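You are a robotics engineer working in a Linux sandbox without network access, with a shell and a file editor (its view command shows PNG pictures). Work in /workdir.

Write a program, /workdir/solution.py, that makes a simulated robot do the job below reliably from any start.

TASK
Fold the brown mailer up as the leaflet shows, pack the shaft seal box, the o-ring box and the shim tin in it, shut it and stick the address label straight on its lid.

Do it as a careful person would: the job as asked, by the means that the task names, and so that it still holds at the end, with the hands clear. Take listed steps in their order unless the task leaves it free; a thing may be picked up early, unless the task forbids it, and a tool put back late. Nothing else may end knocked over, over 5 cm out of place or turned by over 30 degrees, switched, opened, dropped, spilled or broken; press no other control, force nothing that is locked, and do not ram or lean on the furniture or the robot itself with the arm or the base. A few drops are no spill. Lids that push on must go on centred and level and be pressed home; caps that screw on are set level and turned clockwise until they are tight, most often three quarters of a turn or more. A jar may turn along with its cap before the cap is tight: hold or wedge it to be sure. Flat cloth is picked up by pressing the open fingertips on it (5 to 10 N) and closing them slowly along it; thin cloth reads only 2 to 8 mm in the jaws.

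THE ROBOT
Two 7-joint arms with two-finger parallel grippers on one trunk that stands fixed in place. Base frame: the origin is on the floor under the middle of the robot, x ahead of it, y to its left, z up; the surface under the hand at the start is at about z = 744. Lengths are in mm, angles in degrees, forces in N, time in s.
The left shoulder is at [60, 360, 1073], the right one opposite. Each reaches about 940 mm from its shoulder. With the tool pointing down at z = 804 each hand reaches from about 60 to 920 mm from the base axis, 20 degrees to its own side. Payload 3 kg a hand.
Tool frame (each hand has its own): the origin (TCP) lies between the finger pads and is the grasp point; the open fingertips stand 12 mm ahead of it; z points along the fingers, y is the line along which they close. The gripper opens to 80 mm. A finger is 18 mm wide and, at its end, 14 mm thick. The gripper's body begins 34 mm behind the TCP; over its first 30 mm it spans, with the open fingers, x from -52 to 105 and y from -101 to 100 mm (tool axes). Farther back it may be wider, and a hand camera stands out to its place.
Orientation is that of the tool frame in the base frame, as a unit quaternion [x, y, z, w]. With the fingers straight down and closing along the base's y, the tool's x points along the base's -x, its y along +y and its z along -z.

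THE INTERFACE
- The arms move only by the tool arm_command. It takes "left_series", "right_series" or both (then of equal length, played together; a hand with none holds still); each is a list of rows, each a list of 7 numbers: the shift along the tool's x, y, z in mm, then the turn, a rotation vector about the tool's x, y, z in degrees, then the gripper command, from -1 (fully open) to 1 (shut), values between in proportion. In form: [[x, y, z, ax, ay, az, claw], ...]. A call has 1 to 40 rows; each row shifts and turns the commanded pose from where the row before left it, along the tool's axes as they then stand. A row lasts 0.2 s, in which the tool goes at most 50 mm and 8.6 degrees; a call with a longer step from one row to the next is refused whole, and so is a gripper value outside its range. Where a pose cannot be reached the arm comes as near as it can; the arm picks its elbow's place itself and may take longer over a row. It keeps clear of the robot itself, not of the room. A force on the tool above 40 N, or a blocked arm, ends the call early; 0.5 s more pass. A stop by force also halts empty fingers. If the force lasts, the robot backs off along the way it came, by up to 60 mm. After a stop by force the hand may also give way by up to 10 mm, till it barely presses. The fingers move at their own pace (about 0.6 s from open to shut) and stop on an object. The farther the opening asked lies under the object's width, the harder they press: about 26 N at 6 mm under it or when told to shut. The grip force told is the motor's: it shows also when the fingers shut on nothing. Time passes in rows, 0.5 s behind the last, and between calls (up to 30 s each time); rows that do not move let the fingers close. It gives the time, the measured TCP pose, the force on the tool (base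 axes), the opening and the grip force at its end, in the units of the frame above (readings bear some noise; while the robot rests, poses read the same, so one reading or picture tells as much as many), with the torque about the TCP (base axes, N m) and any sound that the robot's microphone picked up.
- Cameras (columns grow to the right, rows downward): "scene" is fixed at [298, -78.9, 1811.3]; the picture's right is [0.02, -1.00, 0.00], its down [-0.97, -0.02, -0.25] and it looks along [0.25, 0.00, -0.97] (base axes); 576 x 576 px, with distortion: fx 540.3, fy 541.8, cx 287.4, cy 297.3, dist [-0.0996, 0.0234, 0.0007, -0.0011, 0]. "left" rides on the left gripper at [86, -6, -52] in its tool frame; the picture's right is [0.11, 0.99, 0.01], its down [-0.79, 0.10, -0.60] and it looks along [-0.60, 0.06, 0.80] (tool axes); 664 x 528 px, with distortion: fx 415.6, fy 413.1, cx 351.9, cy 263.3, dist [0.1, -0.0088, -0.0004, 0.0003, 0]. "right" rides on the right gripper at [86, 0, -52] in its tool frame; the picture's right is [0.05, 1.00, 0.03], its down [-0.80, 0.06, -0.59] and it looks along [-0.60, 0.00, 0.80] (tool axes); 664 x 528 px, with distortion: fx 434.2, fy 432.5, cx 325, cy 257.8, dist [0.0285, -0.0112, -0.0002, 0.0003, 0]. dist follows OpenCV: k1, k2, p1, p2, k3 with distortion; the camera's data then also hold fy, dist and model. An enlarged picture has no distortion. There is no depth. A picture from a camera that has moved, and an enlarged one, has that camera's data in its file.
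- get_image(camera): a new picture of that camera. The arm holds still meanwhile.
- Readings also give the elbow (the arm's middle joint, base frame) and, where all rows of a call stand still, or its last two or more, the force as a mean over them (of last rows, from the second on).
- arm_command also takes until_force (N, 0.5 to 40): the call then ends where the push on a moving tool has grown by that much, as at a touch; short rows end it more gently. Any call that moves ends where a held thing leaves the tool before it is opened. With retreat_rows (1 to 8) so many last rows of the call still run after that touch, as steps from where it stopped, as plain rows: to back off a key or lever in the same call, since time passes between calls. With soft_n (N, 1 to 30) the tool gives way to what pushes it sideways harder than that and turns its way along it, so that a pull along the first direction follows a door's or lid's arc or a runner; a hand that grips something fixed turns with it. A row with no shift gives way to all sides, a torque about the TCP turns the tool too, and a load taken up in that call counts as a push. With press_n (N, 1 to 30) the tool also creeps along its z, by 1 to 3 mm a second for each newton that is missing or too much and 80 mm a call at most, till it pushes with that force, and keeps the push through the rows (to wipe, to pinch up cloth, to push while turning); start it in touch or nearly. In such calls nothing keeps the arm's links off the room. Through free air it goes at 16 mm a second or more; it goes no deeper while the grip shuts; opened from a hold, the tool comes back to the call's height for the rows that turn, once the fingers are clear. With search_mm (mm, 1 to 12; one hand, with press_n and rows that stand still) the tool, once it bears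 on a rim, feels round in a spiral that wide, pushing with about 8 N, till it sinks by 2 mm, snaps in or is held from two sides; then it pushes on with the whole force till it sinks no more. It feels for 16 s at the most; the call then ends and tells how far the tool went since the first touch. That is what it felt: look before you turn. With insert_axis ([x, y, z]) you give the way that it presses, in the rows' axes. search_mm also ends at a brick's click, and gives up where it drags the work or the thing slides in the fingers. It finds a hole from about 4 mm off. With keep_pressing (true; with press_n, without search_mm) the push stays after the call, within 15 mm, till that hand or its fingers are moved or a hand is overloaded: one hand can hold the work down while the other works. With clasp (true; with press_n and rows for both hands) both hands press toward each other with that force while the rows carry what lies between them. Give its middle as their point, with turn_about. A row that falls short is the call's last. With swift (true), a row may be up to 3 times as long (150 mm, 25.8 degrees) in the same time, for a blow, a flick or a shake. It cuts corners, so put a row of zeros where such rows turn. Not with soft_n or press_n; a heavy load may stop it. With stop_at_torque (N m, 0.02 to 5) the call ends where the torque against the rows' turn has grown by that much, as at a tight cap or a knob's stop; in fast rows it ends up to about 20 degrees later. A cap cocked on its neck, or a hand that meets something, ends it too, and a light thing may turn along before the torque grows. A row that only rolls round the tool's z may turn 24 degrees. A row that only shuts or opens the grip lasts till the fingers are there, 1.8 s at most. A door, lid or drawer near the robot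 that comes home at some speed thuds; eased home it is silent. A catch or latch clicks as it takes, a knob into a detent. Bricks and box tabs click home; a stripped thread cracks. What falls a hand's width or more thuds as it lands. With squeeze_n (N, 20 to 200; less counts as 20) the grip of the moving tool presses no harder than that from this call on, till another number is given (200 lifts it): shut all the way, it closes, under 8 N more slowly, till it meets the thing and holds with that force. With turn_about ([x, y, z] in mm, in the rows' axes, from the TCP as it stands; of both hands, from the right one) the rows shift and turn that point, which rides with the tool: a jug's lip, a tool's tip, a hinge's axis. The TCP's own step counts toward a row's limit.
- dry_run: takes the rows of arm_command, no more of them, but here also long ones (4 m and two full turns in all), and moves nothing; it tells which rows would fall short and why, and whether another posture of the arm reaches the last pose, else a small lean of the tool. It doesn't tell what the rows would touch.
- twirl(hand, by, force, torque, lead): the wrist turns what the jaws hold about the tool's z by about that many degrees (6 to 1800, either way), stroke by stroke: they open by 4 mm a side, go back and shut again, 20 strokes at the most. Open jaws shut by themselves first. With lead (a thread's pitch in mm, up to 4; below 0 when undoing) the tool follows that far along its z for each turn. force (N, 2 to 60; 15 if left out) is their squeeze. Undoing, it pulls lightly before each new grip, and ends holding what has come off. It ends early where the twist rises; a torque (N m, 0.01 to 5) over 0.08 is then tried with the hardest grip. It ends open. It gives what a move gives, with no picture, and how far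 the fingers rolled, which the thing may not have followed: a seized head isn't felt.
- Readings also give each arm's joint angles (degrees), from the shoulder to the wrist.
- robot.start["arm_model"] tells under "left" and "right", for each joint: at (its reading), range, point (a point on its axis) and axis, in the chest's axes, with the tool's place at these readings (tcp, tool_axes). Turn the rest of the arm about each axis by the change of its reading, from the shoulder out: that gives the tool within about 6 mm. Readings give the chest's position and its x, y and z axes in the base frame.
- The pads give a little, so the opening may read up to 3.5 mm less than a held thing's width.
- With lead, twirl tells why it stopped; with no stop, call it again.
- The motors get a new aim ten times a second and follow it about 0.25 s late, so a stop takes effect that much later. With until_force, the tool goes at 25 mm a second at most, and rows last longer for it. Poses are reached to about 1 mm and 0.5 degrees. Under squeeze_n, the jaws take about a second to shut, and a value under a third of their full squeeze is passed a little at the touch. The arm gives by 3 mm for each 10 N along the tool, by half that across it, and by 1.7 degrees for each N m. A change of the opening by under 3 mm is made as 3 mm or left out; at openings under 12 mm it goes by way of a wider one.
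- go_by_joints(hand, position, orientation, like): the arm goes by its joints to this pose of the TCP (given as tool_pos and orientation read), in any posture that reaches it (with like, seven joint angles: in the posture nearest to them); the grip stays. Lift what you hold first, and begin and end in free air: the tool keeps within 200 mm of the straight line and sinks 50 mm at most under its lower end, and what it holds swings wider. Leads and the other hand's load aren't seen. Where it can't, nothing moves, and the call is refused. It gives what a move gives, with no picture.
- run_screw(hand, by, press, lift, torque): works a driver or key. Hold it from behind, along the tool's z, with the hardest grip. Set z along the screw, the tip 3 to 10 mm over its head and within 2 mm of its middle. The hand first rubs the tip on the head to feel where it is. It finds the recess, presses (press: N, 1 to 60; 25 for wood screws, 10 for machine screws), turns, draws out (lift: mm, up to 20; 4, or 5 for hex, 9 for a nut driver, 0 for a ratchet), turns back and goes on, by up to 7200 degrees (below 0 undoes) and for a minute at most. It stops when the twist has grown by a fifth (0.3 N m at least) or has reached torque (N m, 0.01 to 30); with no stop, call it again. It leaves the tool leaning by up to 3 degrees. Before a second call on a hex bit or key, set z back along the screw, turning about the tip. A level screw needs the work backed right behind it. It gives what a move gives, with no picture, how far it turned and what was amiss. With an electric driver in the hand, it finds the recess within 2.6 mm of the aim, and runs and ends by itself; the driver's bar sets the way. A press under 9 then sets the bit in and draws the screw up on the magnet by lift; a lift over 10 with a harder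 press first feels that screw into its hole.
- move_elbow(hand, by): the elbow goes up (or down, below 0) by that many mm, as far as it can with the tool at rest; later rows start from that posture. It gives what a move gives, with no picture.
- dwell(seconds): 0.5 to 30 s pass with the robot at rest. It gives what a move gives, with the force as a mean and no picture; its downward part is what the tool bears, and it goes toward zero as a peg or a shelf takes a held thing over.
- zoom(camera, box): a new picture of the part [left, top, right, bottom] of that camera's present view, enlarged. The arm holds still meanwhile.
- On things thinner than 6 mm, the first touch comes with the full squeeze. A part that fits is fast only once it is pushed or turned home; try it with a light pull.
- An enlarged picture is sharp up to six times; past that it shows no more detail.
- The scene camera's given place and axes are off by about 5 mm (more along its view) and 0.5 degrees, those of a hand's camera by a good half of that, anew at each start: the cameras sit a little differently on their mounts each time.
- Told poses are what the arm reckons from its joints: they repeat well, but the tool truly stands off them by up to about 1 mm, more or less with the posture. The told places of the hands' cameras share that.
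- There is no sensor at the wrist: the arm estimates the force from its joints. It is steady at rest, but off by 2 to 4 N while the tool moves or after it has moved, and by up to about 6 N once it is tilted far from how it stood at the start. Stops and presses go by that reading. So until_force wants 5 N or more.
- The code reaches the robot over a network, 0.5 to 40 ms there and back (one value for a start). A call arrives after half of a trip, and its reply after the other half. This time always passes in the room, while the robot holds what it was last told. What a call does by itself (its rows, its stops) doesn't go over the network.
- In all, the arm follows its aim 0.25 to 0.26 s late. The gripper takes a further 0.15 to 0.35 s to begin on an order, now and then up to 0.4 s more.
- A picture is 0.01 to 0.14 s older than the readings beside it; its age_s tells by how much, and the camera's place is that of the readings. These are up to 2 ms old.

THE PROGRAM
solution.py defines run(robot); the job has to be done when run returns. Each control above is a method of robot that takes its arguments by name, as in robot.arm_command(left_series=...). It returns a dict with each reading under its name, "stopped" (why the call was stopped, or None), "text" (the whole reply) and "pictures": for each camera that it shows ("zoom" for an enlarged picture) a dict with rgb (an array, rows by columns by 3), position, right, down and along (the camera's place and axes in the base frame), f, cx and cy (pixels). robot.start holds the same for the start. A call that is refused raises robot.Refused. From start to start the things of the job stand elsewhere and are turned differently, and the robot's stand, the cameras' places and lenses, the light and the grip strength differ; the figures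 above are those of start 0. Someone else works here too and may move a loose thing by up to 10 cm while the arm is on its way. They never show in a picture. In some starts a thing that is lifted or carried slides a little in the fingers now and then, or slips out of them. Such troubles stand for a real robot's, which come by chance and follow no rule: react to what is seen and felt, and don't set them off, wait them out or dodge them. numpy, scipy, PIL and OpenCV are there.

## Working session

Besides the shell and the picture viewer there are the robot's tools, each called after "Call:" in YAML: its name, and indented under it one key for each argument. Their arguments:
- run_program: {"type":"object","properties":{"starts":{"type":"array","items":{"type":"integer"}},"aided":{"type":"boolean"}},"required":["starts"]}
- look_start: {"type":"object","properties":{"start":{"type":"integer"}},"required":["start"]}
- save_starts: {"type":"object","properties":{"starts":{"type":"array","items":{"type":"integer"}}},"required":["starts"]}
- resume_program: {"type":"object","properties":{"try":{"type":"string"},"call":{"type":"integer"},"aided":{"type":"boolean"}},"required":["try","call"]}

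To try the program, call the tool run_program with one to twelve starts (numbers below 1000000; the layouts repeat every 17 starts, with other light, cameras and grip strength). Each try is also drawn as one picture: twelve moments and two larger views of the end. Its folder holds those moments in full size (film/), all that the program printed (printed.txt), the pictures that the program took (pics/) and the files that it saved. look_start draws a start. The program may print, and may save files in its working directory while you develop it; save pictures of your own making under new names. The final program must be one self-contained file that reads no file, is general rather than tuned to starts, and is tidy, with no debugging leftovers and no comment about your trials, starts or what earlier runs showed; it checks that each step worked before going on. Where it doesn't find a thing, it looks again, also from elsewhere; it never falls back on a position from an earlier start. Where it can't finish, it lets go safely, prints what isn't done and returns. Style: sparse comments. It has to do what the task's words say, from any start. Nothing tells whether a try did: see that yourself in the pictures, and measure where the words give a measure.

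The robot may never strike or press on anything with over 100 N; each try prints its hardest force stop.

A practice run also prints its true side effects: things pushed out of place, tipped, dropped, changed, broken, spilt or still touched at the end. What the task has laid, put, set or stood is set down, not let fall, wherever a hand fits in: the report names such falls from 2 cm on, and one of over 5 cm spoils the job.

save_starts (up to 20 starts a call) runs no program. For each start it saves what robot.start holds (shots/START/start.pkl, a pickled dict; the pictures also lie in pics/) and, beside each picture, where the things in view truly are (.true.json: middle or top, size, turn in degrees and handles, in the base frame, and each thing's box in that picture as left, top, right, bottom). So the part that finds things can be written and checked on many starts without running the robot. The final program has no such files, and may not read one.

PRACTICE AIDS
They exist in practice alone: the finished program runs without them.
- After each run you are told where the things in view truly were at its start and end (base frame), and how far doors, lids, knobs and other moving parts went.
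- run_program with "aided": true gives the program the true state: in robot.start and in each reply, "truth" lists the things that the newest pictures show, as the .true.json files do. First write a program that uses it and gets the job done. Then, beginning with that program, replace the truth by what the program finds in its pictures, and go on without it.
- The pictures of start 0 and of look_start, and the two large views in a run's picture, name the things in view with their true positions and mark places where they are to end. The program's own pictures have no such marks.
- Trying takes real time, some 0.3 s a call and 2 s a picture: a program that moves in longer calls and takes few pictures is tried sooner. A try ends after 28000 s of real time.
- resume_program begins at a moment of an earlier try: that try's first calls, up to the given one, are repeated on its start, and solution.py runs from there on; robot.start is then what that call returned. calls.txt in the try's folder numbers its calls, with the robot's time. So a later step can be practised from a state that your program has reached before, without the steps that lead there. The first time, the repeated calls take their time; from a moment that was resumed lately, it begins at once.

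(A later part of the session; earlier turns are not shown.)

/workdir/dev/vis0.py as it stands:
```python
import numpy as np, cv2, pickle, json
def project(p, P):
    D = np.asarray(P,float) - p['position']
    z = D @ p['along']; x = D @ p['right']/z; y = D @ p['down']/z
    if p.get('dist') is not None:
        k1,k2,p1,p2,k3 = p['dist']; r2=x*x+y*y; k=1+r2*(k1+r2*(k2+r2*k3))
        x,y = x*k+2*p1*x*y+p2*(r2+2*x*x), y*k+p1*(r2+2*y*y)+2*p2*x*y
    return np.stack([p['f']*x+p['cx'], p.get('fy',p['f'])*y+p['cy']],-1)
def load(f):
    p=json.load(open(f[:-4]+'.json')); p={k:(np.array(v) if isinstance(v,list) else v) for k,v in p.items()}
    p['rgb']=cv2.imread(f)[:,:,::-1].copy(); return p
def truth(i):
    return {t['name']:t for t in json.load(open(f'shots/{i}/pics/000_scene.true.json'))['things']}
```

```bash
cd /workdir && for n in 028 029 030 031 036 040 044 049 050; do echo "== $n"; sed 's/| l\[.*|/|/; s/ t[0-9]* M/ M/' runs/${n}_start14/log.txt | grep -v '^   q' | cut -c1-110 | head -34 | awk '{printf "%s; ", $0}' | cut -c1-2000; echo; done
```

```text
== 028
(1 -2 -5 0 0.6 -0.0 np.float64(1.2)) M[518 -5 746] y-85 t0 |; (1 -2 -5 3 0.6 -0.0 np.float64(-0.8)) M[518 -5 746] y-85 t0 | B=6 lid=8 wR=5; (1 -1 -4 0 0.6 -0.0 np.float64(1.2)) M[518 -5 746] y-85 t0 |; (1 -3 -8 0 0.6 -0.0 np.float64(1.1)) M[517 -5 746] y-85 t0 |; (1 -2 -5 0 0.6 -0.0 np.float64(1.0)) M[518 -5 746] y-85 t0 |; (1 -2 -5 0 0.6 -0.0 np.float64(1.2)) M[517 -5 746] y-85 t0 |; 

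== 029
(1 -2 -5 3 0.6 -0.0 -1.1) M[517 -6 746] y-85 t0 | B=6 lid=8 wR=5; (1 -0.5 -3.5 3 0.6 0.0 -0.8) M[517 -6 746] y-85 t0 | B=7 lid=7 wR=5; (1 -3.5 -6.5 3 0.6 0.1 -0.8) M[517 -6 746] y-86 t0 | B=6 lid=10 wR=5; (1 -2 -5 3 0.6 0.1 -1.0) M[517 -6 746] y-86 t0 | B=6 lid=8 wR=5; (1 -2 -5 3 0.1 0.0 -1.4) M[516 -6 746] y-86 t0 | B=6 lid=9 wR=5; (1 -2 -5 2 0.5 0.0 -0.5) M[516 -6 746] y-86 t0 | wR=1; (1 -2 -5 0 0.5 0.0 -1.1) M[515 -6 746] y-86 t0 | wR=1; (1 -2 -5 2 0.5 0.0 -0.6) M[515 -7 746] y-86 t0 | wR=1; (1 -2 -5 3 0.5 0.0 -0.8) M[514 -7 746] y-86 t0 | wR=1; 

== 030
lift M[517 -6 746] y-85 t0 | B=7 lid=10 wR=6; rest M[517 -5 746] y-85 t0 | wR=1; in M[517 -5 746] y-85 t0 |; 20 M[517 -5 746] y-85 t0 |; top M[517 -5 746] y-85 t0 |; off M[517 -6 746] y-85 t0 |; press M[517 -5 746] y-85 t0 |; flat M[518 -6 746] y-85 t0 |; up M[518 -6 746] y-85 t0 |; along M[518 -6 746] y-85 t0 |; pinch M[518 -6 746] y-85 t0 |; free M[518 -5 746] y-85 t0 |; over M[518 -5 746] y-85 t0 |; back M[518 -5 746] y-85 t0 |; done M[518 -5 746] y-85 t0 |; 

== 031
lift M[518 -6 746] y-85 t0 | B=8 lid=9 wR=6; lift M[518 -6 746] y-85 t0 | B=10 lid=12 wR=6; lift M[518 -6 746] y-85 t0 | B=13 lid=16 wR=5; lift M[518 -6 746] y-85 t0 | B=13 lid=23 wR=5; lift M[518 -6 746] y-85 t0 | lid=5 wR=1; rest M[518 -6 746] y-85 t0 | lid=5 wR=1; in M[518 -6 746] y-85 t0 | lid=5 wR=1; 20 M[518 -6 746] y-85 t0 | B=8 lid=19 wR=6; top M[518 -6 746] y-85 t0 | B=57 lid=21 wR=7; off M[518 -6 746] y-85 t0 | B=22 lid=8 wR=1; press M[520 -5 757] y-85 t11 | B=10 lid=8; flat M[520 -7 746] y-84 t0 | F=22 lid=7 Lo=1 Ro=1; up M[523 -7 746] y-84 t0 | F=68 lid=7; along M[523 -7 746] y-84 t0 | F=68 lid=7; pinch M[523 -7 746] y-84 t0 | F=68 lid=7; free M[524 -7 746] y-84 t0 | F=67 B=6; over M[522 -7 746] y-84 t0 | F=128 B=8; back M[523 -8 746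] y-84 t0 | F=76 B=8; done M[524 -7 754] y-84 t8 | F=75; 

== 036
pinch M[522 -8 746] y-84 t0 | F=75 B=79 eLB=-1; held M[522 -9 746] y-84 t0 | F=90 B=78 eLB=-1; e45 M[524 -8 746] y-83 t0 | F=90 B=78 eRF=42 eLB=-1 eRB=-1; e90 M[524 -7 746] y-83 t0 | F=90 eRF=92 eLB=-1 eRB=-1 wR=1; e120 M[523 -8 746] y-83 t0 | F=90 eRF=120 eLB=-1 eRB=-1 wR=1; e150 M[523 -8 746] y-84 t0 | F=90 eRF=149 eLB=-1 eRB=-1 wR=1; off M[523 -8 746] y-84 t0 | F=90 eRF=84 eLB=-1 eRB=-1 wR=1; STOP stopped in row 10 (right hand): the force on the tool passed its limit at 82 N (the readings are from aft; STOP stopped in row 2 (right hand): the force on the tool passed its limit at 65 N (the readings are from afte; STOP stopped in row 3 (right hand): the force on the tool passed its limit at 40 N (the readings are from afte; e45 M[523 -9 746] y-84 t0 | F=90 B=77 eLB=-1 eRB=-1 wR=1; STOP stopped in row 4 (right hand): the force on the tool passed its limit at 40 N (the readings are from afte; e90 M[523 -9 746] y-84 t0 | F=90 B=76 eLB=-1 eRB=-1 wR=1; STOP stopped in row 6 (right hand): the force on the tool passed its limit at 41 N (the readings are from afte; e120 M[523 -8 746] y-84 t0 | F=90 eLB=-1 eRB=-1 wR=1; e150 M[523 -8 746] y-84 t0 | F=90 B=76 eRF=84 eRB=-1 wR=1; off M[523 -9 746] y-84 t0 | F=90 eRF=84 eLB=-1 eRB=-1 wR=1; free M[523 -9 746] y-84 t0 | F=75 eRF=84 eRB=-1 wR=1; pinch M[523 -9 746] y-84 t0 | F=75 B=75 eRF=84 eRB=-1; held M[523 -9 746] y-84 t0 | F=90 B=74 eRF=84 eRB=-1; e45 M[525 -9 746] y-85 t0 | F=90 B=74 eLF=40 eRF=84 eLB=-1 eRB=-1; e90 M[525 -9 746] y-85 t0 | F=90 eLF=93 eRF=84 eLB=-1 eRB=-1; e120 M[524 -9 746] y-84 t0 | F=90 eLF=122 eRF=84 eLB=-1 eRB=-1; e150 M[524 -9 746] y-84 t0 | F=90 eLF=151 eRF=84 eLB=-1 eRB=-1; off M[523 -9 746] y-84 t0 | F=90 B=74 eLF=86 eRF=84 eLB=-1 eRB=-1;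 e45 M[523 -8 746] y-84 t0 | F=91 eLF=86 eRF=84 eLB=42 eRB=-1; e90 M[523 -9 746] y-84 t0 | F=90 eLF=86 eRF=84 eLB=91 eRB=-1; e120 M[524 -9 746] y-84 t0 | F=90 B=82 eLF=86 eRF=84 eLB=121; e150 M[524 -9 746] y-84 t0 | F=90 B=78 eLF=86 eRF=84 eLB=146; off M[524 -9 746]

== 040
press M[523 -8 746] y-84 t0 | F=74 lid=8 tuck=-1 wR=1 B~35; under M[523 -8 746] y-84 t0 | B=35 lid=8 tuck=-1 wR=1; a140 M[523 -8 746] y-84 t0 | F=74 lid=19 tuck=1 eLB=-1 wR=1 B~135; shut M[522 -8 746] y-84 t0 | F=74 B=136 lid=13 tuck=1 eLB=-3 wR=1; root M[522 -8 746] y-84 t0 | B=131 lid=9 eLB=-1 eRB=-1 wR=1; a140 M[522 -8 746] y-84 t0 | B=136 lid=9 eLB=-2 eRB=-2 wR=1; a145 M[522 -8 746] y-84 t0 | B=139 lid=9 eLB=-5 eRB=-5 wR=1; a150 M[522 -8 746] y-84 t0 | B=142 lid=9 eLB=-10 eRB=-10 wR=1; a155 M[522 -8 746] y-84 t0 | B=144 lid=9 eLB=-16 eRB=-16 wR=1; held M[522 -8 746] y-84 t0 | B=148 lid=9 eLB=-28 eRB=-28 wR=1; out M[522 -9 746] y-85 t0 | F=74 lid=10 tuck=1 eLB=-12 wR=1 B~118; off M[522 -9 746] y-84 t0 | F=74 B=89 lid=9 tuck=1 eLB=-12 wR=1; off M[522 -8 746] y-84 t0 | F=74 B=89 lid=9 tuck=1 eLB=-12 wR=1; wait M[522 -8 746] y-84 t0 | F=74 B=89 lid=9 tuck=1 eLB=-12 wR=1; wait M[522 -8 746] y-84 t0 | F=74 B=89 lid=9 tuck=1 eLB=-12 wR=1; wait M[522 -8 746] y-84 t0 | F=74 B=89 lid=9 tuck=1 eLB=-12 wR=1; 

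== 044
g60 M[491 67 746] y-90 t0 | F=87 Lo=1 Lt=1 Ro=90 Rt=71 Ri=103 eRF=90 eRB=90 wR=1; g40 M[491 68 746] y-90 t0 | F=87 Lo=1 Lt=1 Ro=90 Rt=71 Ri=103 eRF=90 eRB=90 wR=1; g25 M[491 68 746] y-90 t0 | F=87 B=83 Lo=1 Ro=90 Rt=69 Ri=109 eRF=90 eRB=90 wR=1; g18 M[490 68 746] y-90 t0 | F=87 B=83 Lo=1 Ro=90 Rt=71 Ri=108 eRF=90 eRB=90 wR=1; g12 M[491 68 746] y-90 t0 | F=87 B=83 Lo=1 Ro=90 Rt=74 Ri=105 eRF=90 eRB=90 wR=1; pinch M[491 68 746] y-90 t0 | F=87 B=83 Lo=1 Ro=90 Rt=75 Ri=105 eRF=90 eRB=90 wR=1; open M[491 68 746] y-90 t0 | F=87 B=83 Lo=1 Ro=90 Rt=75 Ri=105 eRF=90 eRB=90 wR=1; F91 M[490 69 746] y-90 t0 | F=90 B=83 Lo=1 Ro=90 Rt=74 Ri=105 eRF=90 eRB=90 wR=1; SOUND heard: click, click ['stopped', 'text', 'time', 'chest position', 'chest axes', 'heard', 'truth', 'pictu; press M[490 69 746] y-90 t0 | F=90 B=87 Lo=1 Ro=90 Rt=80 Ri=99 eRF=90 eRB=90 wR=1 ['heard: click click']; up M[490 69 746] y-90 t0 | F=91 lid=8 Lo=1 Ro=90 Rt=80 Ri=99 eRF=90 eRB=90 wR=1 B~88; free M[487 69 746] y-90 t0 | F=91 B=88 lid=8 tuck=1 Ro=90 Rt=80 Ri=99 eRF=90 eRB=90 wR=1; wait M[487 69 746] y-90 t0 | F=91 B=88 lid=8 tuck=1 Ro=90 Rt=80 Ri=99 eRF=90 eRB=90 wR=1; {'name': 'brown mailer right wall top', 'centre': [487.0, -21.0, 809.0], 'moves': 'turns', 'axis': [-1.0, 0.01; {'name': 'brown mailer right inner wall', 'centre': [487.0, -18.0, 779.0], 'handles': [[487.0, -17.0, 756.0]],; 

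== 049
lifted M[500 -60 758] y-90 t7 | F=90 B=89 Lt=1 Li=1 Ro=90 Rt=80 Ri=99 eRF=90; under M[500 -60 758] y-90 t7 | F=90 Lt=1 Li=1 Ro=90 Rt=80 Ri=99 eLF=86 eRF=90 eLB=84; down M[501 -60 746] y-90 t0 | F=90 Lo=7 Lt=4 Li=3 Ro=90 Rt=80 Ri=99 eLF=86 eRF=90 eLB=84; a30 M[501 -59 746] y-90 t0 | F=90 Lo=24 Lt=11 Li=10 Ro=90 Rt=80 Ri=99 eLF=86 eRF=90 eLB=84; a60 M[501 -60 746] y-90 t0 | F=90 Lo=55 Lt=8 Li=7 Ro=90 Rt=80 Ri=99 eLF=87 eRF=90; a90 M[501 -59 746] y-90 t0 | F=90 lid=-12 Lo=87 Lt=6 Li=6 Ro=90 Rt=80 Ri=99 eRF=90 B~89; a100 M[501 -60 746] y-90 t0 | F=90 lid=-12 Lo=90 Lt=15 Li=12 Ro=90 Rt=80 Ri=99 eRF=90 B~89; off M[501 -59 746] y-90 t0 | F=90 B=89 Lo=48 Lt=1 Li=1 Ro=90 Rt=80 Ri=99 eRF=90; behind M[501 -59 746] y-90 t0 | F=90 B=89 Lo=48 Lt=1 Li=1 Ro=90 Rt=80 Ri=99 eLF=87 eRF=90; up M[501 -60 746] y-90 t0 | F=90 Lo=88 Lt=4 Li=3 Ro=90 Rt=80 Ri=99 eLF=89 eRF=90; p90 M[501 -60 746] y-90 t0 | F=90 Lo=90 Lt=76 Li=12 Ro=90 Rt=80 Ri=99 eLF=90 eRF=90 eLB=90; p150 M[501 -60 746] y-90 t0 | F=90 Lo=89 Lt=98 Li=49 Ro=90 Rt=80 Ri=99 eLF=90 eRF=90 eLB=90; p172 M[501 -58 746] y-90 t0 | F=90 Lo=89 Lt=98 Li=63 Ro=90 Rt=80 Ri=99 eLF=90 eRF=90 eLB=90; near M[500 -57 746] y-90 t0 | F=90 Lo=89 Lt=87 Li=77 Ro=90 Rt=80 Ri=99 eLF=90 eRF=90 eLB=90; z23 M[500 -57 746] y-90 t0 | F=90 Lo=90 Lt=78 Li=90 Ro=90 Rt=80 Ri=99 eLF=90 eRF=90 eLB=90; z20 M[500 -57 746] y-90 t0 | F=90 Lo=90 Lt=77 Li=91 Ro=90 Rt=80 Ri=99 eLF=90 eRF=90 eLB=90; z17 M[500 -57 746] y-90 t0 | F=90 Lo=90 Lt=77 Li=92 Ro=90 Rt=80 Ri=99 eLF=90 eRF=90 eLB=90; open M[501 -59 746] y-90 t0 | F=90 Lo=89 Lt=73 Li=100 Ro=90 Rt=80 Ri=99 eLF=90 eRF=90; 

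== 050
behind M[501 -59 746] y-90 t0 | F=90 B=89 Lo=48 Lt=1 Li=1 Ro=90 Ri=99 eLF=87 eLB=86 wR=1; up M[501 -60 746] y-90 t0 | F=90 B=89 Lo=88 Lt=4 Li=3 Ro=90 Ri=99 eLF=89 eLB=89; p90 M[501 -60 746] y-90 t0 | F=90 B=89 Lo=90 Lt=76 Li=11 Ro=90 Ri=99 eLF=90 eLB=90; p150 M[501 -60 746] y-90 t0 | F=90 B=89 Lo=90 Lt=99 Li=49 Ro=90 Ri=99 eLF=90 eLB=90; x68 M[501 -59 746] y-90 t0 | F=90 B=89 Lo=90 Lt=99 Li=54 Ro=90 Ri=99 eLF=90 eLB=90; x74 M[500 -59 746] y-90 t0 | F=90 B=89 Lo=90 Lt=99 Li=61 Ro=90 Ri=99 eLF=90 eLB=90; x79 M[501 -58 746] y-90 t0 | F=90 B=89 Lo=89 Lt=98 Li=63 Ro=90 Ri=99 eLF=90 eLB=90; x84 M[500 -56 747] y-89 t1 | F=90 B=89 Lo=89 Lt=98 Li=63 Ro=90 Ri=99 eLF=90 eLB=90; near M[500 -54 747] y-89 t1 | F=90 B=89 Lo=89 Lt=98 Li=64 Ro=90 Ri=99 eLF=90 eLB=90; near M[500 -55 747] y-89 t1 | F=90 B=89 Lo=89 Lt=97 Li=64 Ro=90 Ri=99 eLF=90 eLB=90; near M[501 -57 747] y-90 t1 | F=90 B=89 Lo=89 Lt=86 Li=80 Ro=90 Ri=99 eLF=90 eLB=90; z26 M[501 -57 746] y-90 t0 | F=90 B=89 Lo=90 Lt=83 Li=82 Ro=90 Ri=99 eLF=90 eLB=90; z23 M[501 -57 746] y-90 t0 | F=90 B=89 Lo=90 Lt=82 Li=84 Ro=90 Ri=99 eLF=90 eLB=90; z20 M[501 -57 746] y-90 t0 | F=90 B=89 Lo=90 Lt=81 Li=85 Ro=90 Ri=99 eLF=90 eLB=90; open M[501 -59 746] y-90 t0 | F=90 lid=-12 Lo=51 Lt=57 Li=48 Ro=90 Ri=99 eLF=87 eLB=86 B~89; 
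```

```bash
cd /workdir && cat > tmp/t8.py <<'E'
import sys,glob; sys.path.insert(0,'dev')
from vis0 import *
rows=[]
for n in ('shim tin','shaft seal box','o-ring box'):
    ims=[]
    for i in (0,2,3,5,7,8):
        o=pickle.load(open(f'runs/066_start{i}/out.pkl','rb')); c=np.array(o['truth'][n]['centre'])
        cand=[]
        for k,(tag,p,_) in enumerate(o['pics']):
            uv=project(p,c); h,w=p['rgb'].shape[:2]; r=50*p['f']/((c-p['position'])@p['along'])
            if r<uv[0]<w-r and r<uv[1]<h-r-(100 if w>h else 0): cand.append((tag!='scene',r,k,uv))
        for f in (0,1):
            cc=[x for x in cand if x[0]==f]
            if not cc: ims.append(np.zeros((125,125,3),np.uint8)); continue
            _,r,k,uv=max(cc,key=lambda x:x[1])
            ims.append(cv2.resize(cv2.getRectSubPix(o['pics'][k][1]['rgb'],(int(2*r),int(2*r)),tuple(uv))[...,::-1],(125,125),interpolation=cv2.INTER_CUBIC))
    rows.append(np.hstack(ims))
cv2.imwrite('tmp/a.png',np.vstack(rows))
E
python3 tmp/t8.py
```

```text
(no output)
```

View /workdir/tmp/a.png

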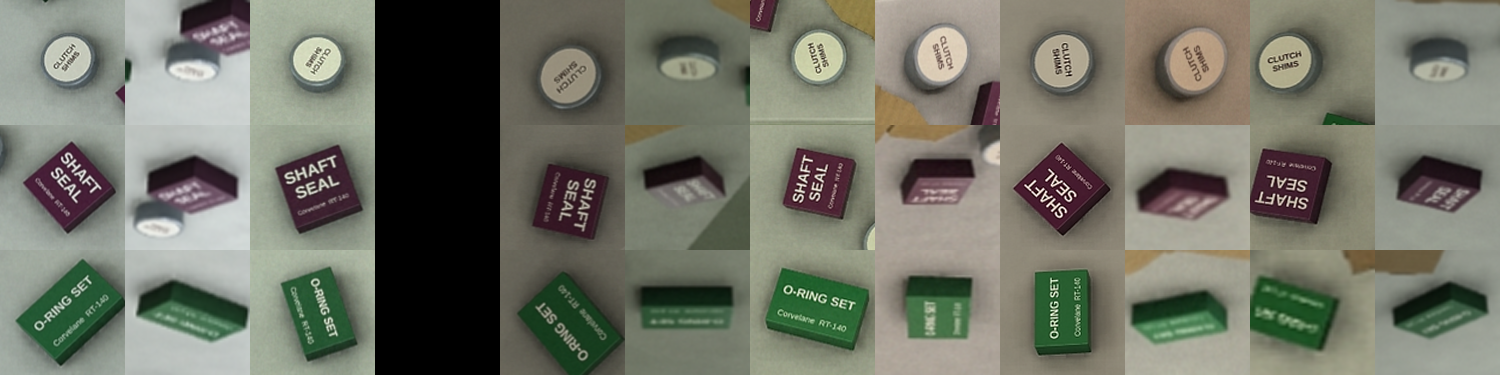

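```bash
cd /workdir && ls -la . dev src tmp | head -120 && cat dev/lib0.py dev/lib1.py dev/dbg.py
```

```text
.:
total 68
drwxr-xr-x 10 agent agent  4096 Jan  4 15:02 .
drwxr-xr-x 22 root  root   4096 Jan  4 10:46 ..
drwxr-xr-x  2 agent agent  4096 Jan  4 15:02 __pycache__
drwxr-xr-x  2 agent agent  4096 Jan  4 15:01 dev
drwxr-xr-x  2 agent agent  4096 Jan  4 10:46 pics
drwxr-xr-x 76 agent agent  4096 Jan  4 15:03 runs
drwxr-xr-x 27 agent agent  4096 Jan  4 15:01 shots
-rw-r--r--  1 agent agent 26842 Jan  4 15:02 solution.py
drwxr-xr-x  2 agent agent  4096 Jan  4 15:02 src
drwxr-xr-x  3 agent agent  4096 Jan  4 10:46 start0
drwxr-xr-x  2 agent agent  4096 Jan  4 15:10 tmp

dev:
total 136
drwxr-xr-x  2 agent agent 4096 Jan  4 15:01 .
drwxr-xr-x 10 agent agent 4096 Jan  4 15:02 ..
-rwxr-xr-x  1 agent agent  134 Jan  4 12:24 b.sh
-rw-r--r--  1 agent agent 3457 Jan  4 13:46 dbg.py
-rw-r--r--  1 agent agent 1016 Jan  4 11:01 e1.py
-rw-r--r--  1 agent agent 1168 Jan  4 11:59 e10.py
-rw-r--r--  1 agent agent  906 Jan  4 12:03 e11.py
-rw-r--r--  1 agent agent 1164 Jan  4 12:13 e12.py
-rw-r--r--  1 agent agent 1864 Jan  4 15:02 e13.py
-rw-r--r--  1 agent agent 1452 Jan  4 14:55 e14_label.py
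-rw-r--r--  1 agent agent 1552 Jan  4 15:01 e15_label.py
-rw-r--r--  1 agent agent 1263 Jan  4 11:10 e2.py
-rw-r--r--  1 agent agent 1224 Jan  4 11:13 e3.py
-rw-r--r--  1 agent agent 1543 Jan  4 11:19 e4.py
-rw-r--r--  1 agent agent 2609 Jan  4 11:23 e5.py
-rw-r--r--  1 agent agent 2199 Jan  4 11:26 e6.py
-rw-r--r--  1 agent agent 1759 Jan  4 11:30 e7.py
-rw-r--r--  1 agent agent 1069 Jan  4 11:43 e8.py
-rw-r--r--  1 agent agent 1429 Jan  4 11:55 e9.py
-rw-r--r--  1 agent agent 5068 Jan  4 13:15 f1.py
-rw-r--r--  1 agent agent 4800 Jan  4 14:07 f2.py
-rw-r--r--  1 agent agent 4823 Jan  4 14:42 f3.py
-rwxr-xr-x  1 agent agent  116 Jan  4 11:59 last.sh
-rw-r--r--  1 agent agent 3812 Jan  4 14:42 lib0.py
-rw-r--r--  1 agent agent 3018 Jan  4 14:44 lib1.py
-rw-r--r--  1 agent agent 8827 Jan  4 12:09 model.py
-rw-r--r--  1 agent agent  702 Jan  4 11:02 mont.py
-rw-r--r--  1 agent agent 2116 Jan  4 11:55 rect.py
-rw-r--r--  1 agent agent  706 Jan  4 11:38 vis0.py

src:
total 8
drwxr-xr-x  2 agent agent 4096 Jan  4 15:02 .
drwxr-xr-x 10 agent agent 4096 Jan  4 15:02 ..

tmp:
total 3264
drwxr-xr-x  2 agent agent    4096 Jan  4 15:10 .
drwxr-xr-x 10 agent agent    4096 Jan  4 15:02 ..
-rw-r--r--  1 agent agent  686237 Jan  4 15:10 a.png
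-rw-r--r--  1 agent agent   74006 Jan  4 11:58 b.png
-rw-r--r--  1 agent agent 1804775 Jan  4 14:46 layouts.png
-rw-r--r--  1 agent agent  728935 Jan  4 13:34 m.png
-rw-r--r--  1 agent agent     431 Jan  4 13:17 t1.py
-rw-r--r--  1 agent agent    1564 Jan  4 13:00 t2.py
-rw-r--r--  1 agent agent     691 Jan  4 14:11 t3.py
-rw-r--r--  1 agent agent     886 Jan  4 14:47 t4.py
-rw-r--r--  1 agent agent     294 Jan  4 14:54 t5.py
-rw-r--r--  1 agent agent     532 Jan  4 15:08 t6.py
-rw-r--r--  1 agent agent    1284 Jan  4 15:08 t7.py
-rw-r--r--  1 agent agent     943 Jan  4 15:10 t8.py
import time
import numpy as np
import cv2
from scipy.spatial.transform import Rotation as Rot

HANDS = ("left", "right")
np.set_printoptions(precision=1, suppress=True, linewidth=200)

def unit(v):
    v = np.asarray(v, float)
    return v / np.linalg.norm(v)

def pose(p, R=None):
    T = np.eye(4)
    T[:3, 3] = p
    if R is not None:
        T[:3, :3] = R
    return T

def rot(axis, deg):
    return Rot.from_rotvec(unit(axis) * np.radians(deg)).as_matrix()

def axes(z, x):
    z = unit(z)
    x = unit(np.asarray(x, float) - z * np.dot(x, z))
    return np.column_stack([x, np.cross(z, x), z])

def inv(T):
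    return pose(-T[:3, :3].T @ T[:3, 3], T[:3, :3].T)

def step(A, B):
    D = inv(A) @ B
    return D[:3, 3], np.degrees(Rot.from_matrix(D[:3, :3]).as_rotvec())

def between(A, B, s):
    _, w = step(A, B)
    return pose(A[:3, 3] + s * (B[:3, 3] - A[:3, 3]), A[:3, :3] @ Rot.from_rotvec(np.radians(w) * s).as_matrix())

class Arms:
    def __init__(self, robot):
        self.robot = robot
        self.r = robot.start
        self.aim = {h: self.at(h) for h in HANDS}
        self.gap = {h: 80.0 if self.r[h + "_grip_width"] > 78 else self.r[h + "_grip_width"] for h in HANDS}
        for h in HANDS:
            if self.r[h + "_gripper_force"] > 5: self.gap[h] = 0

    def at(self, h):
        return pose(self.r[h + "_tool_pos"], Rot.from_quat(self.r[h + "_orientation"]).as_matrix())

    def force(self, h):
        return np.array(self.r[h + "_ft_force"])

    def move(self, left=None, right=None, mm=45, deg=8, gap=None, rest=0, **opt):
        paths = {}
        for h, way in (("left", left), ("right", right)):
            if way is None:
                continue
            if isinstance(way, np.ndarray) and way.ndim == 2:
                way = [way]
            cur, out = self.aim[h], []
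            for T in way:
                d, w = step(cur, T)
                n = max(1, int(np.ceil(max(np.linalg.norm(d) / mm, np.linalg.norm(w) / deg))))
                out += [between(cur, T, (i + 1) / n) for i in range(n)]
                cur = T
            paths[h] = out
            if gap is not None:
                self.gap[h] = gap[h] if isinstance(gap, dict) else gap
        n = max(len(p) for p in paths.values()) + rest
        for p in paths.values():
            p += [p[-1]] * (n - len(p))
        for a in range(0, n, 40):
            series = {}
            for h, p in paths.items():
                rows = []
                for T in p[a:a + 40]:
                    d, w = step(self.aim[h], T)
                    rows.append([float(x) for x in (*d, *w, 1 - self.gap[h] / 40)])
                    self.aim[h] = T
                series[h + "_series"] = rows
            self.r = self.robot.arm_command(**series, **opt)
            if getattr(self,"showq",0): print("   q",np.round(self.r["left_joint angles"]).astype(int),np.round(self.r["right_joint angles"]).astype(int),np.round(self.r["left_elbow"]),np.round(self.r["right_elbow"]))
            if self.r.get("heard"): print("HEARD", repr(self.r["heard"]))
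            if self.r["stopped"] or "press_n" in opt or "soft_n" in opt:
                for h in (HANDS if self.r["stopped"] else paths):
                    self.aim[h] = self.at(h)
            for h in paths:
                if h + " hand out of reach" in self.r["text"]:
                    self.aim[h] = self.at(h); print("SHORT", [l for l in self.r["text"].split("\n") if "out of reach" in l])
            if self.r["stopped"]:
                if "as was asked" not in self.r["stopped"]:
                    print("STOP", self.r["stopped"])
                    if "left the tool" not in self.r["stopped"]: raise SystemExit
                return False
        return True

    def go(self, h, way, **k):
        return self.move(**{h: way}, **k)

def hand(p,cam=(0,-1),lean=(0,0),c=(0,0,12)):
    R=axes((0,0,-1),(*cam,0)); a=np.hypot(*lean)
    if a: R=rot([-lean[1],lean[0],0],a)@R
    return pose(np.array(p,float)-R@c,R)
def up(T,d): return pose([0,0,d])@T
def feel(A,h,T,depth=3.5):
    A.go(h,up(T,6),mm=25)
    for k in range(5):
        A.go(h,up(T,-depth-2*k),mm=4,rest=1)
        if A.at(h)[2,3]-A.aim[h][2,3]>1.6: break
    return A.at(h)[2,3]-T[2,3]
def press(A,h,T,d=8):
    dz=feel(A,h,T,d)
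    if abs(dz)>1: A.go(h,up(T,dz-d),rest=1)
    return dz
def Q(A): print('   q',np.round(A.r['left_joint angles']).astype(int),np.round(A.r['right_joint angles']).astype(int))
def angle(A,name): return things(A.r)['brown mailer '+name]['now']
def free(A,h,d=40):
    A.go(h,up(A.aim[h],d),rest=2); A.aim[h]=A.at(h)

class Chain:
    EASY=np.array([0,15,25,130,-20,40,0.]); WEIGHT=np.array([.5,.2,.5,.1,.6,.1,.05])
    def __init__(s,start,h):
        m=start['arm_model'][h]; C=pose(start['chest position'],np.array(start['chest axes']).T)
        s.at=np.array(m['at']); s.lim=np.array(m['range']); s.p=np.array(m['point'])@C[:3,:3].T+C[:3,3]; s.a=np.array([C[:3,:3]@unit(a) for a in m['axis']])
        s.T=C@pose(m['tcp'],Rot.from_matrix(np.array(m['tool_axes']).T).as_matrix())
    def fk(s,q):
        T=np.eye(4); P=[];A=[]
        for p,a,R in zip(s.p,s.a,Rot.from_rotvec(s.a*np.radians(q-s.at)[:,None]).as_matrix()):
            P.append(T[:3,:3]@p+T[:3,3]); A.append(T[:3,:3]@a); T=T@pose(p-R@p,R)
        return T@s.T,np.array(P),np.array(A)
    def ik(s,G,n=70):
        q=s.EASY.copy()
        for it in range(n):
            T,P,A=s.fk(q); e=np.r_[(G[:3,3]-T[:3,3])/300,Rot.from_matrix(G[:3,:3]@T[:3,:3].T).as_rotvec()]
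            J=np.vstack([np.cross(A,T[:3,3]-P).T/300,A.T]); Ji=J.T@np.linalg.inv(J@J.T+1e-3*np.eye(6))
            g=np.radians(s.WEIGHT*(s.EASY-q)+4*(np.maximum(0,s.lim[:,0]+15-q)-np.maximum(0,q-s.lim[:,1]+15)))
            dq=np.degrees(Ji@e+(np.eye(7)-Ji@J)@g*(0.2 if it<n-8 else 0)); q=np.clip(q+dq*min(1,20/np.abs(dq).max()),*s.lim.T)
        return q,np.linalg.norm(e)*300
def relax(A,h):
    if not hasattr(A,'chain'):
        import pickle; S=A.robot.start if 'arm_model' in A.robot.start else ARM_MODEL
        A.chain={k:Chain(S,k) for k in HANDS}
    T=A.aim[h]; q,e=A.chain[h].ik(T); q0=np.array(A.r[h+'_joint angles'])
    if e<2 and np.abs(q-q0).max()>20:
        A.r=A.robot.go_by_joints(hand=h,position=T[:3,3].tolist(),orientation=Rot.from_matrix(T[:3,:3]).as_quat().tolist(),like=q.tolist())
        print('relax',h,q0.astype(int),q.astype(int),np.array(A.r[h+'_joint angles']).astype(int),step(T,A.at(h)),A.r['stopped'] or '')
def project(p, P):
    D = np.asarray(P,float) - p['position']
    z = D @ p['along']; x = D @ p['right']/z; y = D @ p['down']/z
    if p.get('dist') is not None:
        k1,k2,p1,p2,k3 = p['dist']; r2=x*x+y*y; k=1+r2*(k1+r2*(k2+r2*k3))
        x,y = x*k+2*p1*x*y+p2*(r2+2*x*x), y*k+p1*(r2+2*y*y)+2*p2*x*y
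    return np.stack([p['f']*x+p['cx'], p.get('fy',p['f'])*y+p['cy']],-1)
import builtins
_log = open('log.txt','w')
def print(*a):
    builtins.print(*a, file=_log, flush=True)
SHORT = {'front wall':'F','back wall':'B','lid':'lid','tuck flap':'tuck','left outer wall':'Lo','left wall top':'Lt','left inner wall':'Li','right outer wall':'Ro','right wall top':'Rt','right inner wall':'Ri','left front ear':'eLF','right front ear':'eRF','left back ear':'eLB','right back ear':'eRB','left lid wing':'wL','right lid wing':'wR'}
def things(r):
    t = r.get('truth')
    if t is None: return {}
    if isinstance(t, dict): t = t['things']
    return {x['name']: x for x in t}
def true_frame(r):
    m = things(r)['brown mailer']
    return pose(m['centre'], rot([0,0,1], m['yaw']))
def tell(A, tag, M=None):
    T = things(A.r)
    s = ' '.join('%s=%.0f' % (v, T['brown mailer '+k]['now']) for k, v in SHORT.items() if 'brown mailer '+k in T and abs(T['brown mailer '+k]['now'])>0.5)
    m = T.get('brown mailer')
    if m and 'brown mailer back wall' not in T and 'brown mailer lid' in T:
        q=inv(true_frame(A.r))@[*T['brown mailer lid']['pivot'],1]; s+=' B~%.0f'%np.degrees(np.arctan2(q[2],q[1]-59))
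    ms = '' if m is None else 'M%s y%.0f t%s' % ([int(x) for x in m['centre']], m['yaw'], m['tilt'])
    Mi = np.eye(4) if M is None else inv(M)
    out = ''
    for h in HANDS:
        tip = (Mi @ A.at(h) @ [0,0,12,1])[:3]
        out += ' %s%s f%s g%.0f' % (h[0], tip, np.round(Mi[:3,:3] @ A.force(h)).astype(int), A.r[h+'_grip_width'])
    snd = [l for l in A.r['text'].split('\n') if not any(k in l for k in ('time:','_tool_pos','_orientation','_force','force:','_torque','_grip_width','joint angles','_elbow','allow a turn','chest','as was asked','still pressing','stops so far','stopped in','out of reach'))]
    print(' '.join(('%s t%.0f %s |%s | %s %s' % (tag, A.r['time'], ms, out, s, snd or '')).replace(',','').replace('[ ','[').replace('[ ','[').split()))

ARM_MODEL={'arm_model': {'left': {'at': [-0.8, -5.55, 3.54, 130.91, 0.39, 54.64, 2.47], 'range': [[-164.0, 164.0], [-99.0, 99.0], [-164.0, 164.0], [6.0, 174.0], [-164.0, 164.0], [-33.0, 179.0], [-209.0, 119.0]], 'point': [[60.0, 360.0, 0.0], [60.0, 360.0, 0.0], [29.5, 359.6, 314.5], [111.5, 355.6, 322.5], [472.0, 339.4, 167.4], [472.0, 339.4, 167.4], [559.9, 335.6, 60.4]], 'axis': [[0.0, 0.0, -1.0], [-0.014, 0.9999, 0.0], [0.0966, 0.0014, -0.9953], [0.0476, 0.9989, 0.006], [-0.8146, 0.0354, 0.5789], [0.0436, 0.9991, 0.0004], [0.0002, -0.0004, 1.0]], 'slides': [False, False, False, False, False, False, False], 'tcp': [559.9, 335.6, -39.6], 'tool_axes': [[-1.0, 0.0005, 0.0002], [0.0005, 1.0, 0.0004], [-0.0002, 0.0004, -1.0]]}, 'right': {'at': [8.05, -7.07, 5.73, 131.56, 0.85, 55.48, 13.26], 'range': [[-164.0, 164.0], [-99.0, 99.0], [-164.0, 164.0], [6.0, 174.0], [-164.0, 164.0], [-33.0, 179.0], [-209.0, 119.0]], 'point': [[60.0, -360.0, 0.0], [60.0, -360.0, 0.0], [21.5, -365.4, 313.6], [101.0, -345.9, 323.7], [454.2, -261.5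, 174.0], [454.2, -261.5, 174.0], [539.8, -241.3, 67.0]], 'axis': [[0.0, 0.0, 1.0], [-0.14, 0.9901, 0.0], [-0.1219, -0.0172, 0.9924], [-0.2374, 0.9713, -0.0123], [0.802, 0.1888, -0.5668], [-0.2292, 0.9734, 0.0], [-0.0001, 0.0, -1.0]], 'slides': [False, False, False, False, False, False, False], 'tcp': [539.8, -241.3, -33.0], 'tool_axes': [[-1.0, 0.0002, 0.0002], [0.0002, 1.0, 0.0], [-0.0001, 0.0, -1.0]]}}, 'chest position': [0.1, 0.1, 1073.1], 'chest axes': [[1.0, -0.0003, 0.0], [0.0003, 1.0, 0.0], [0.0, 0.0, 1.0]]}
```

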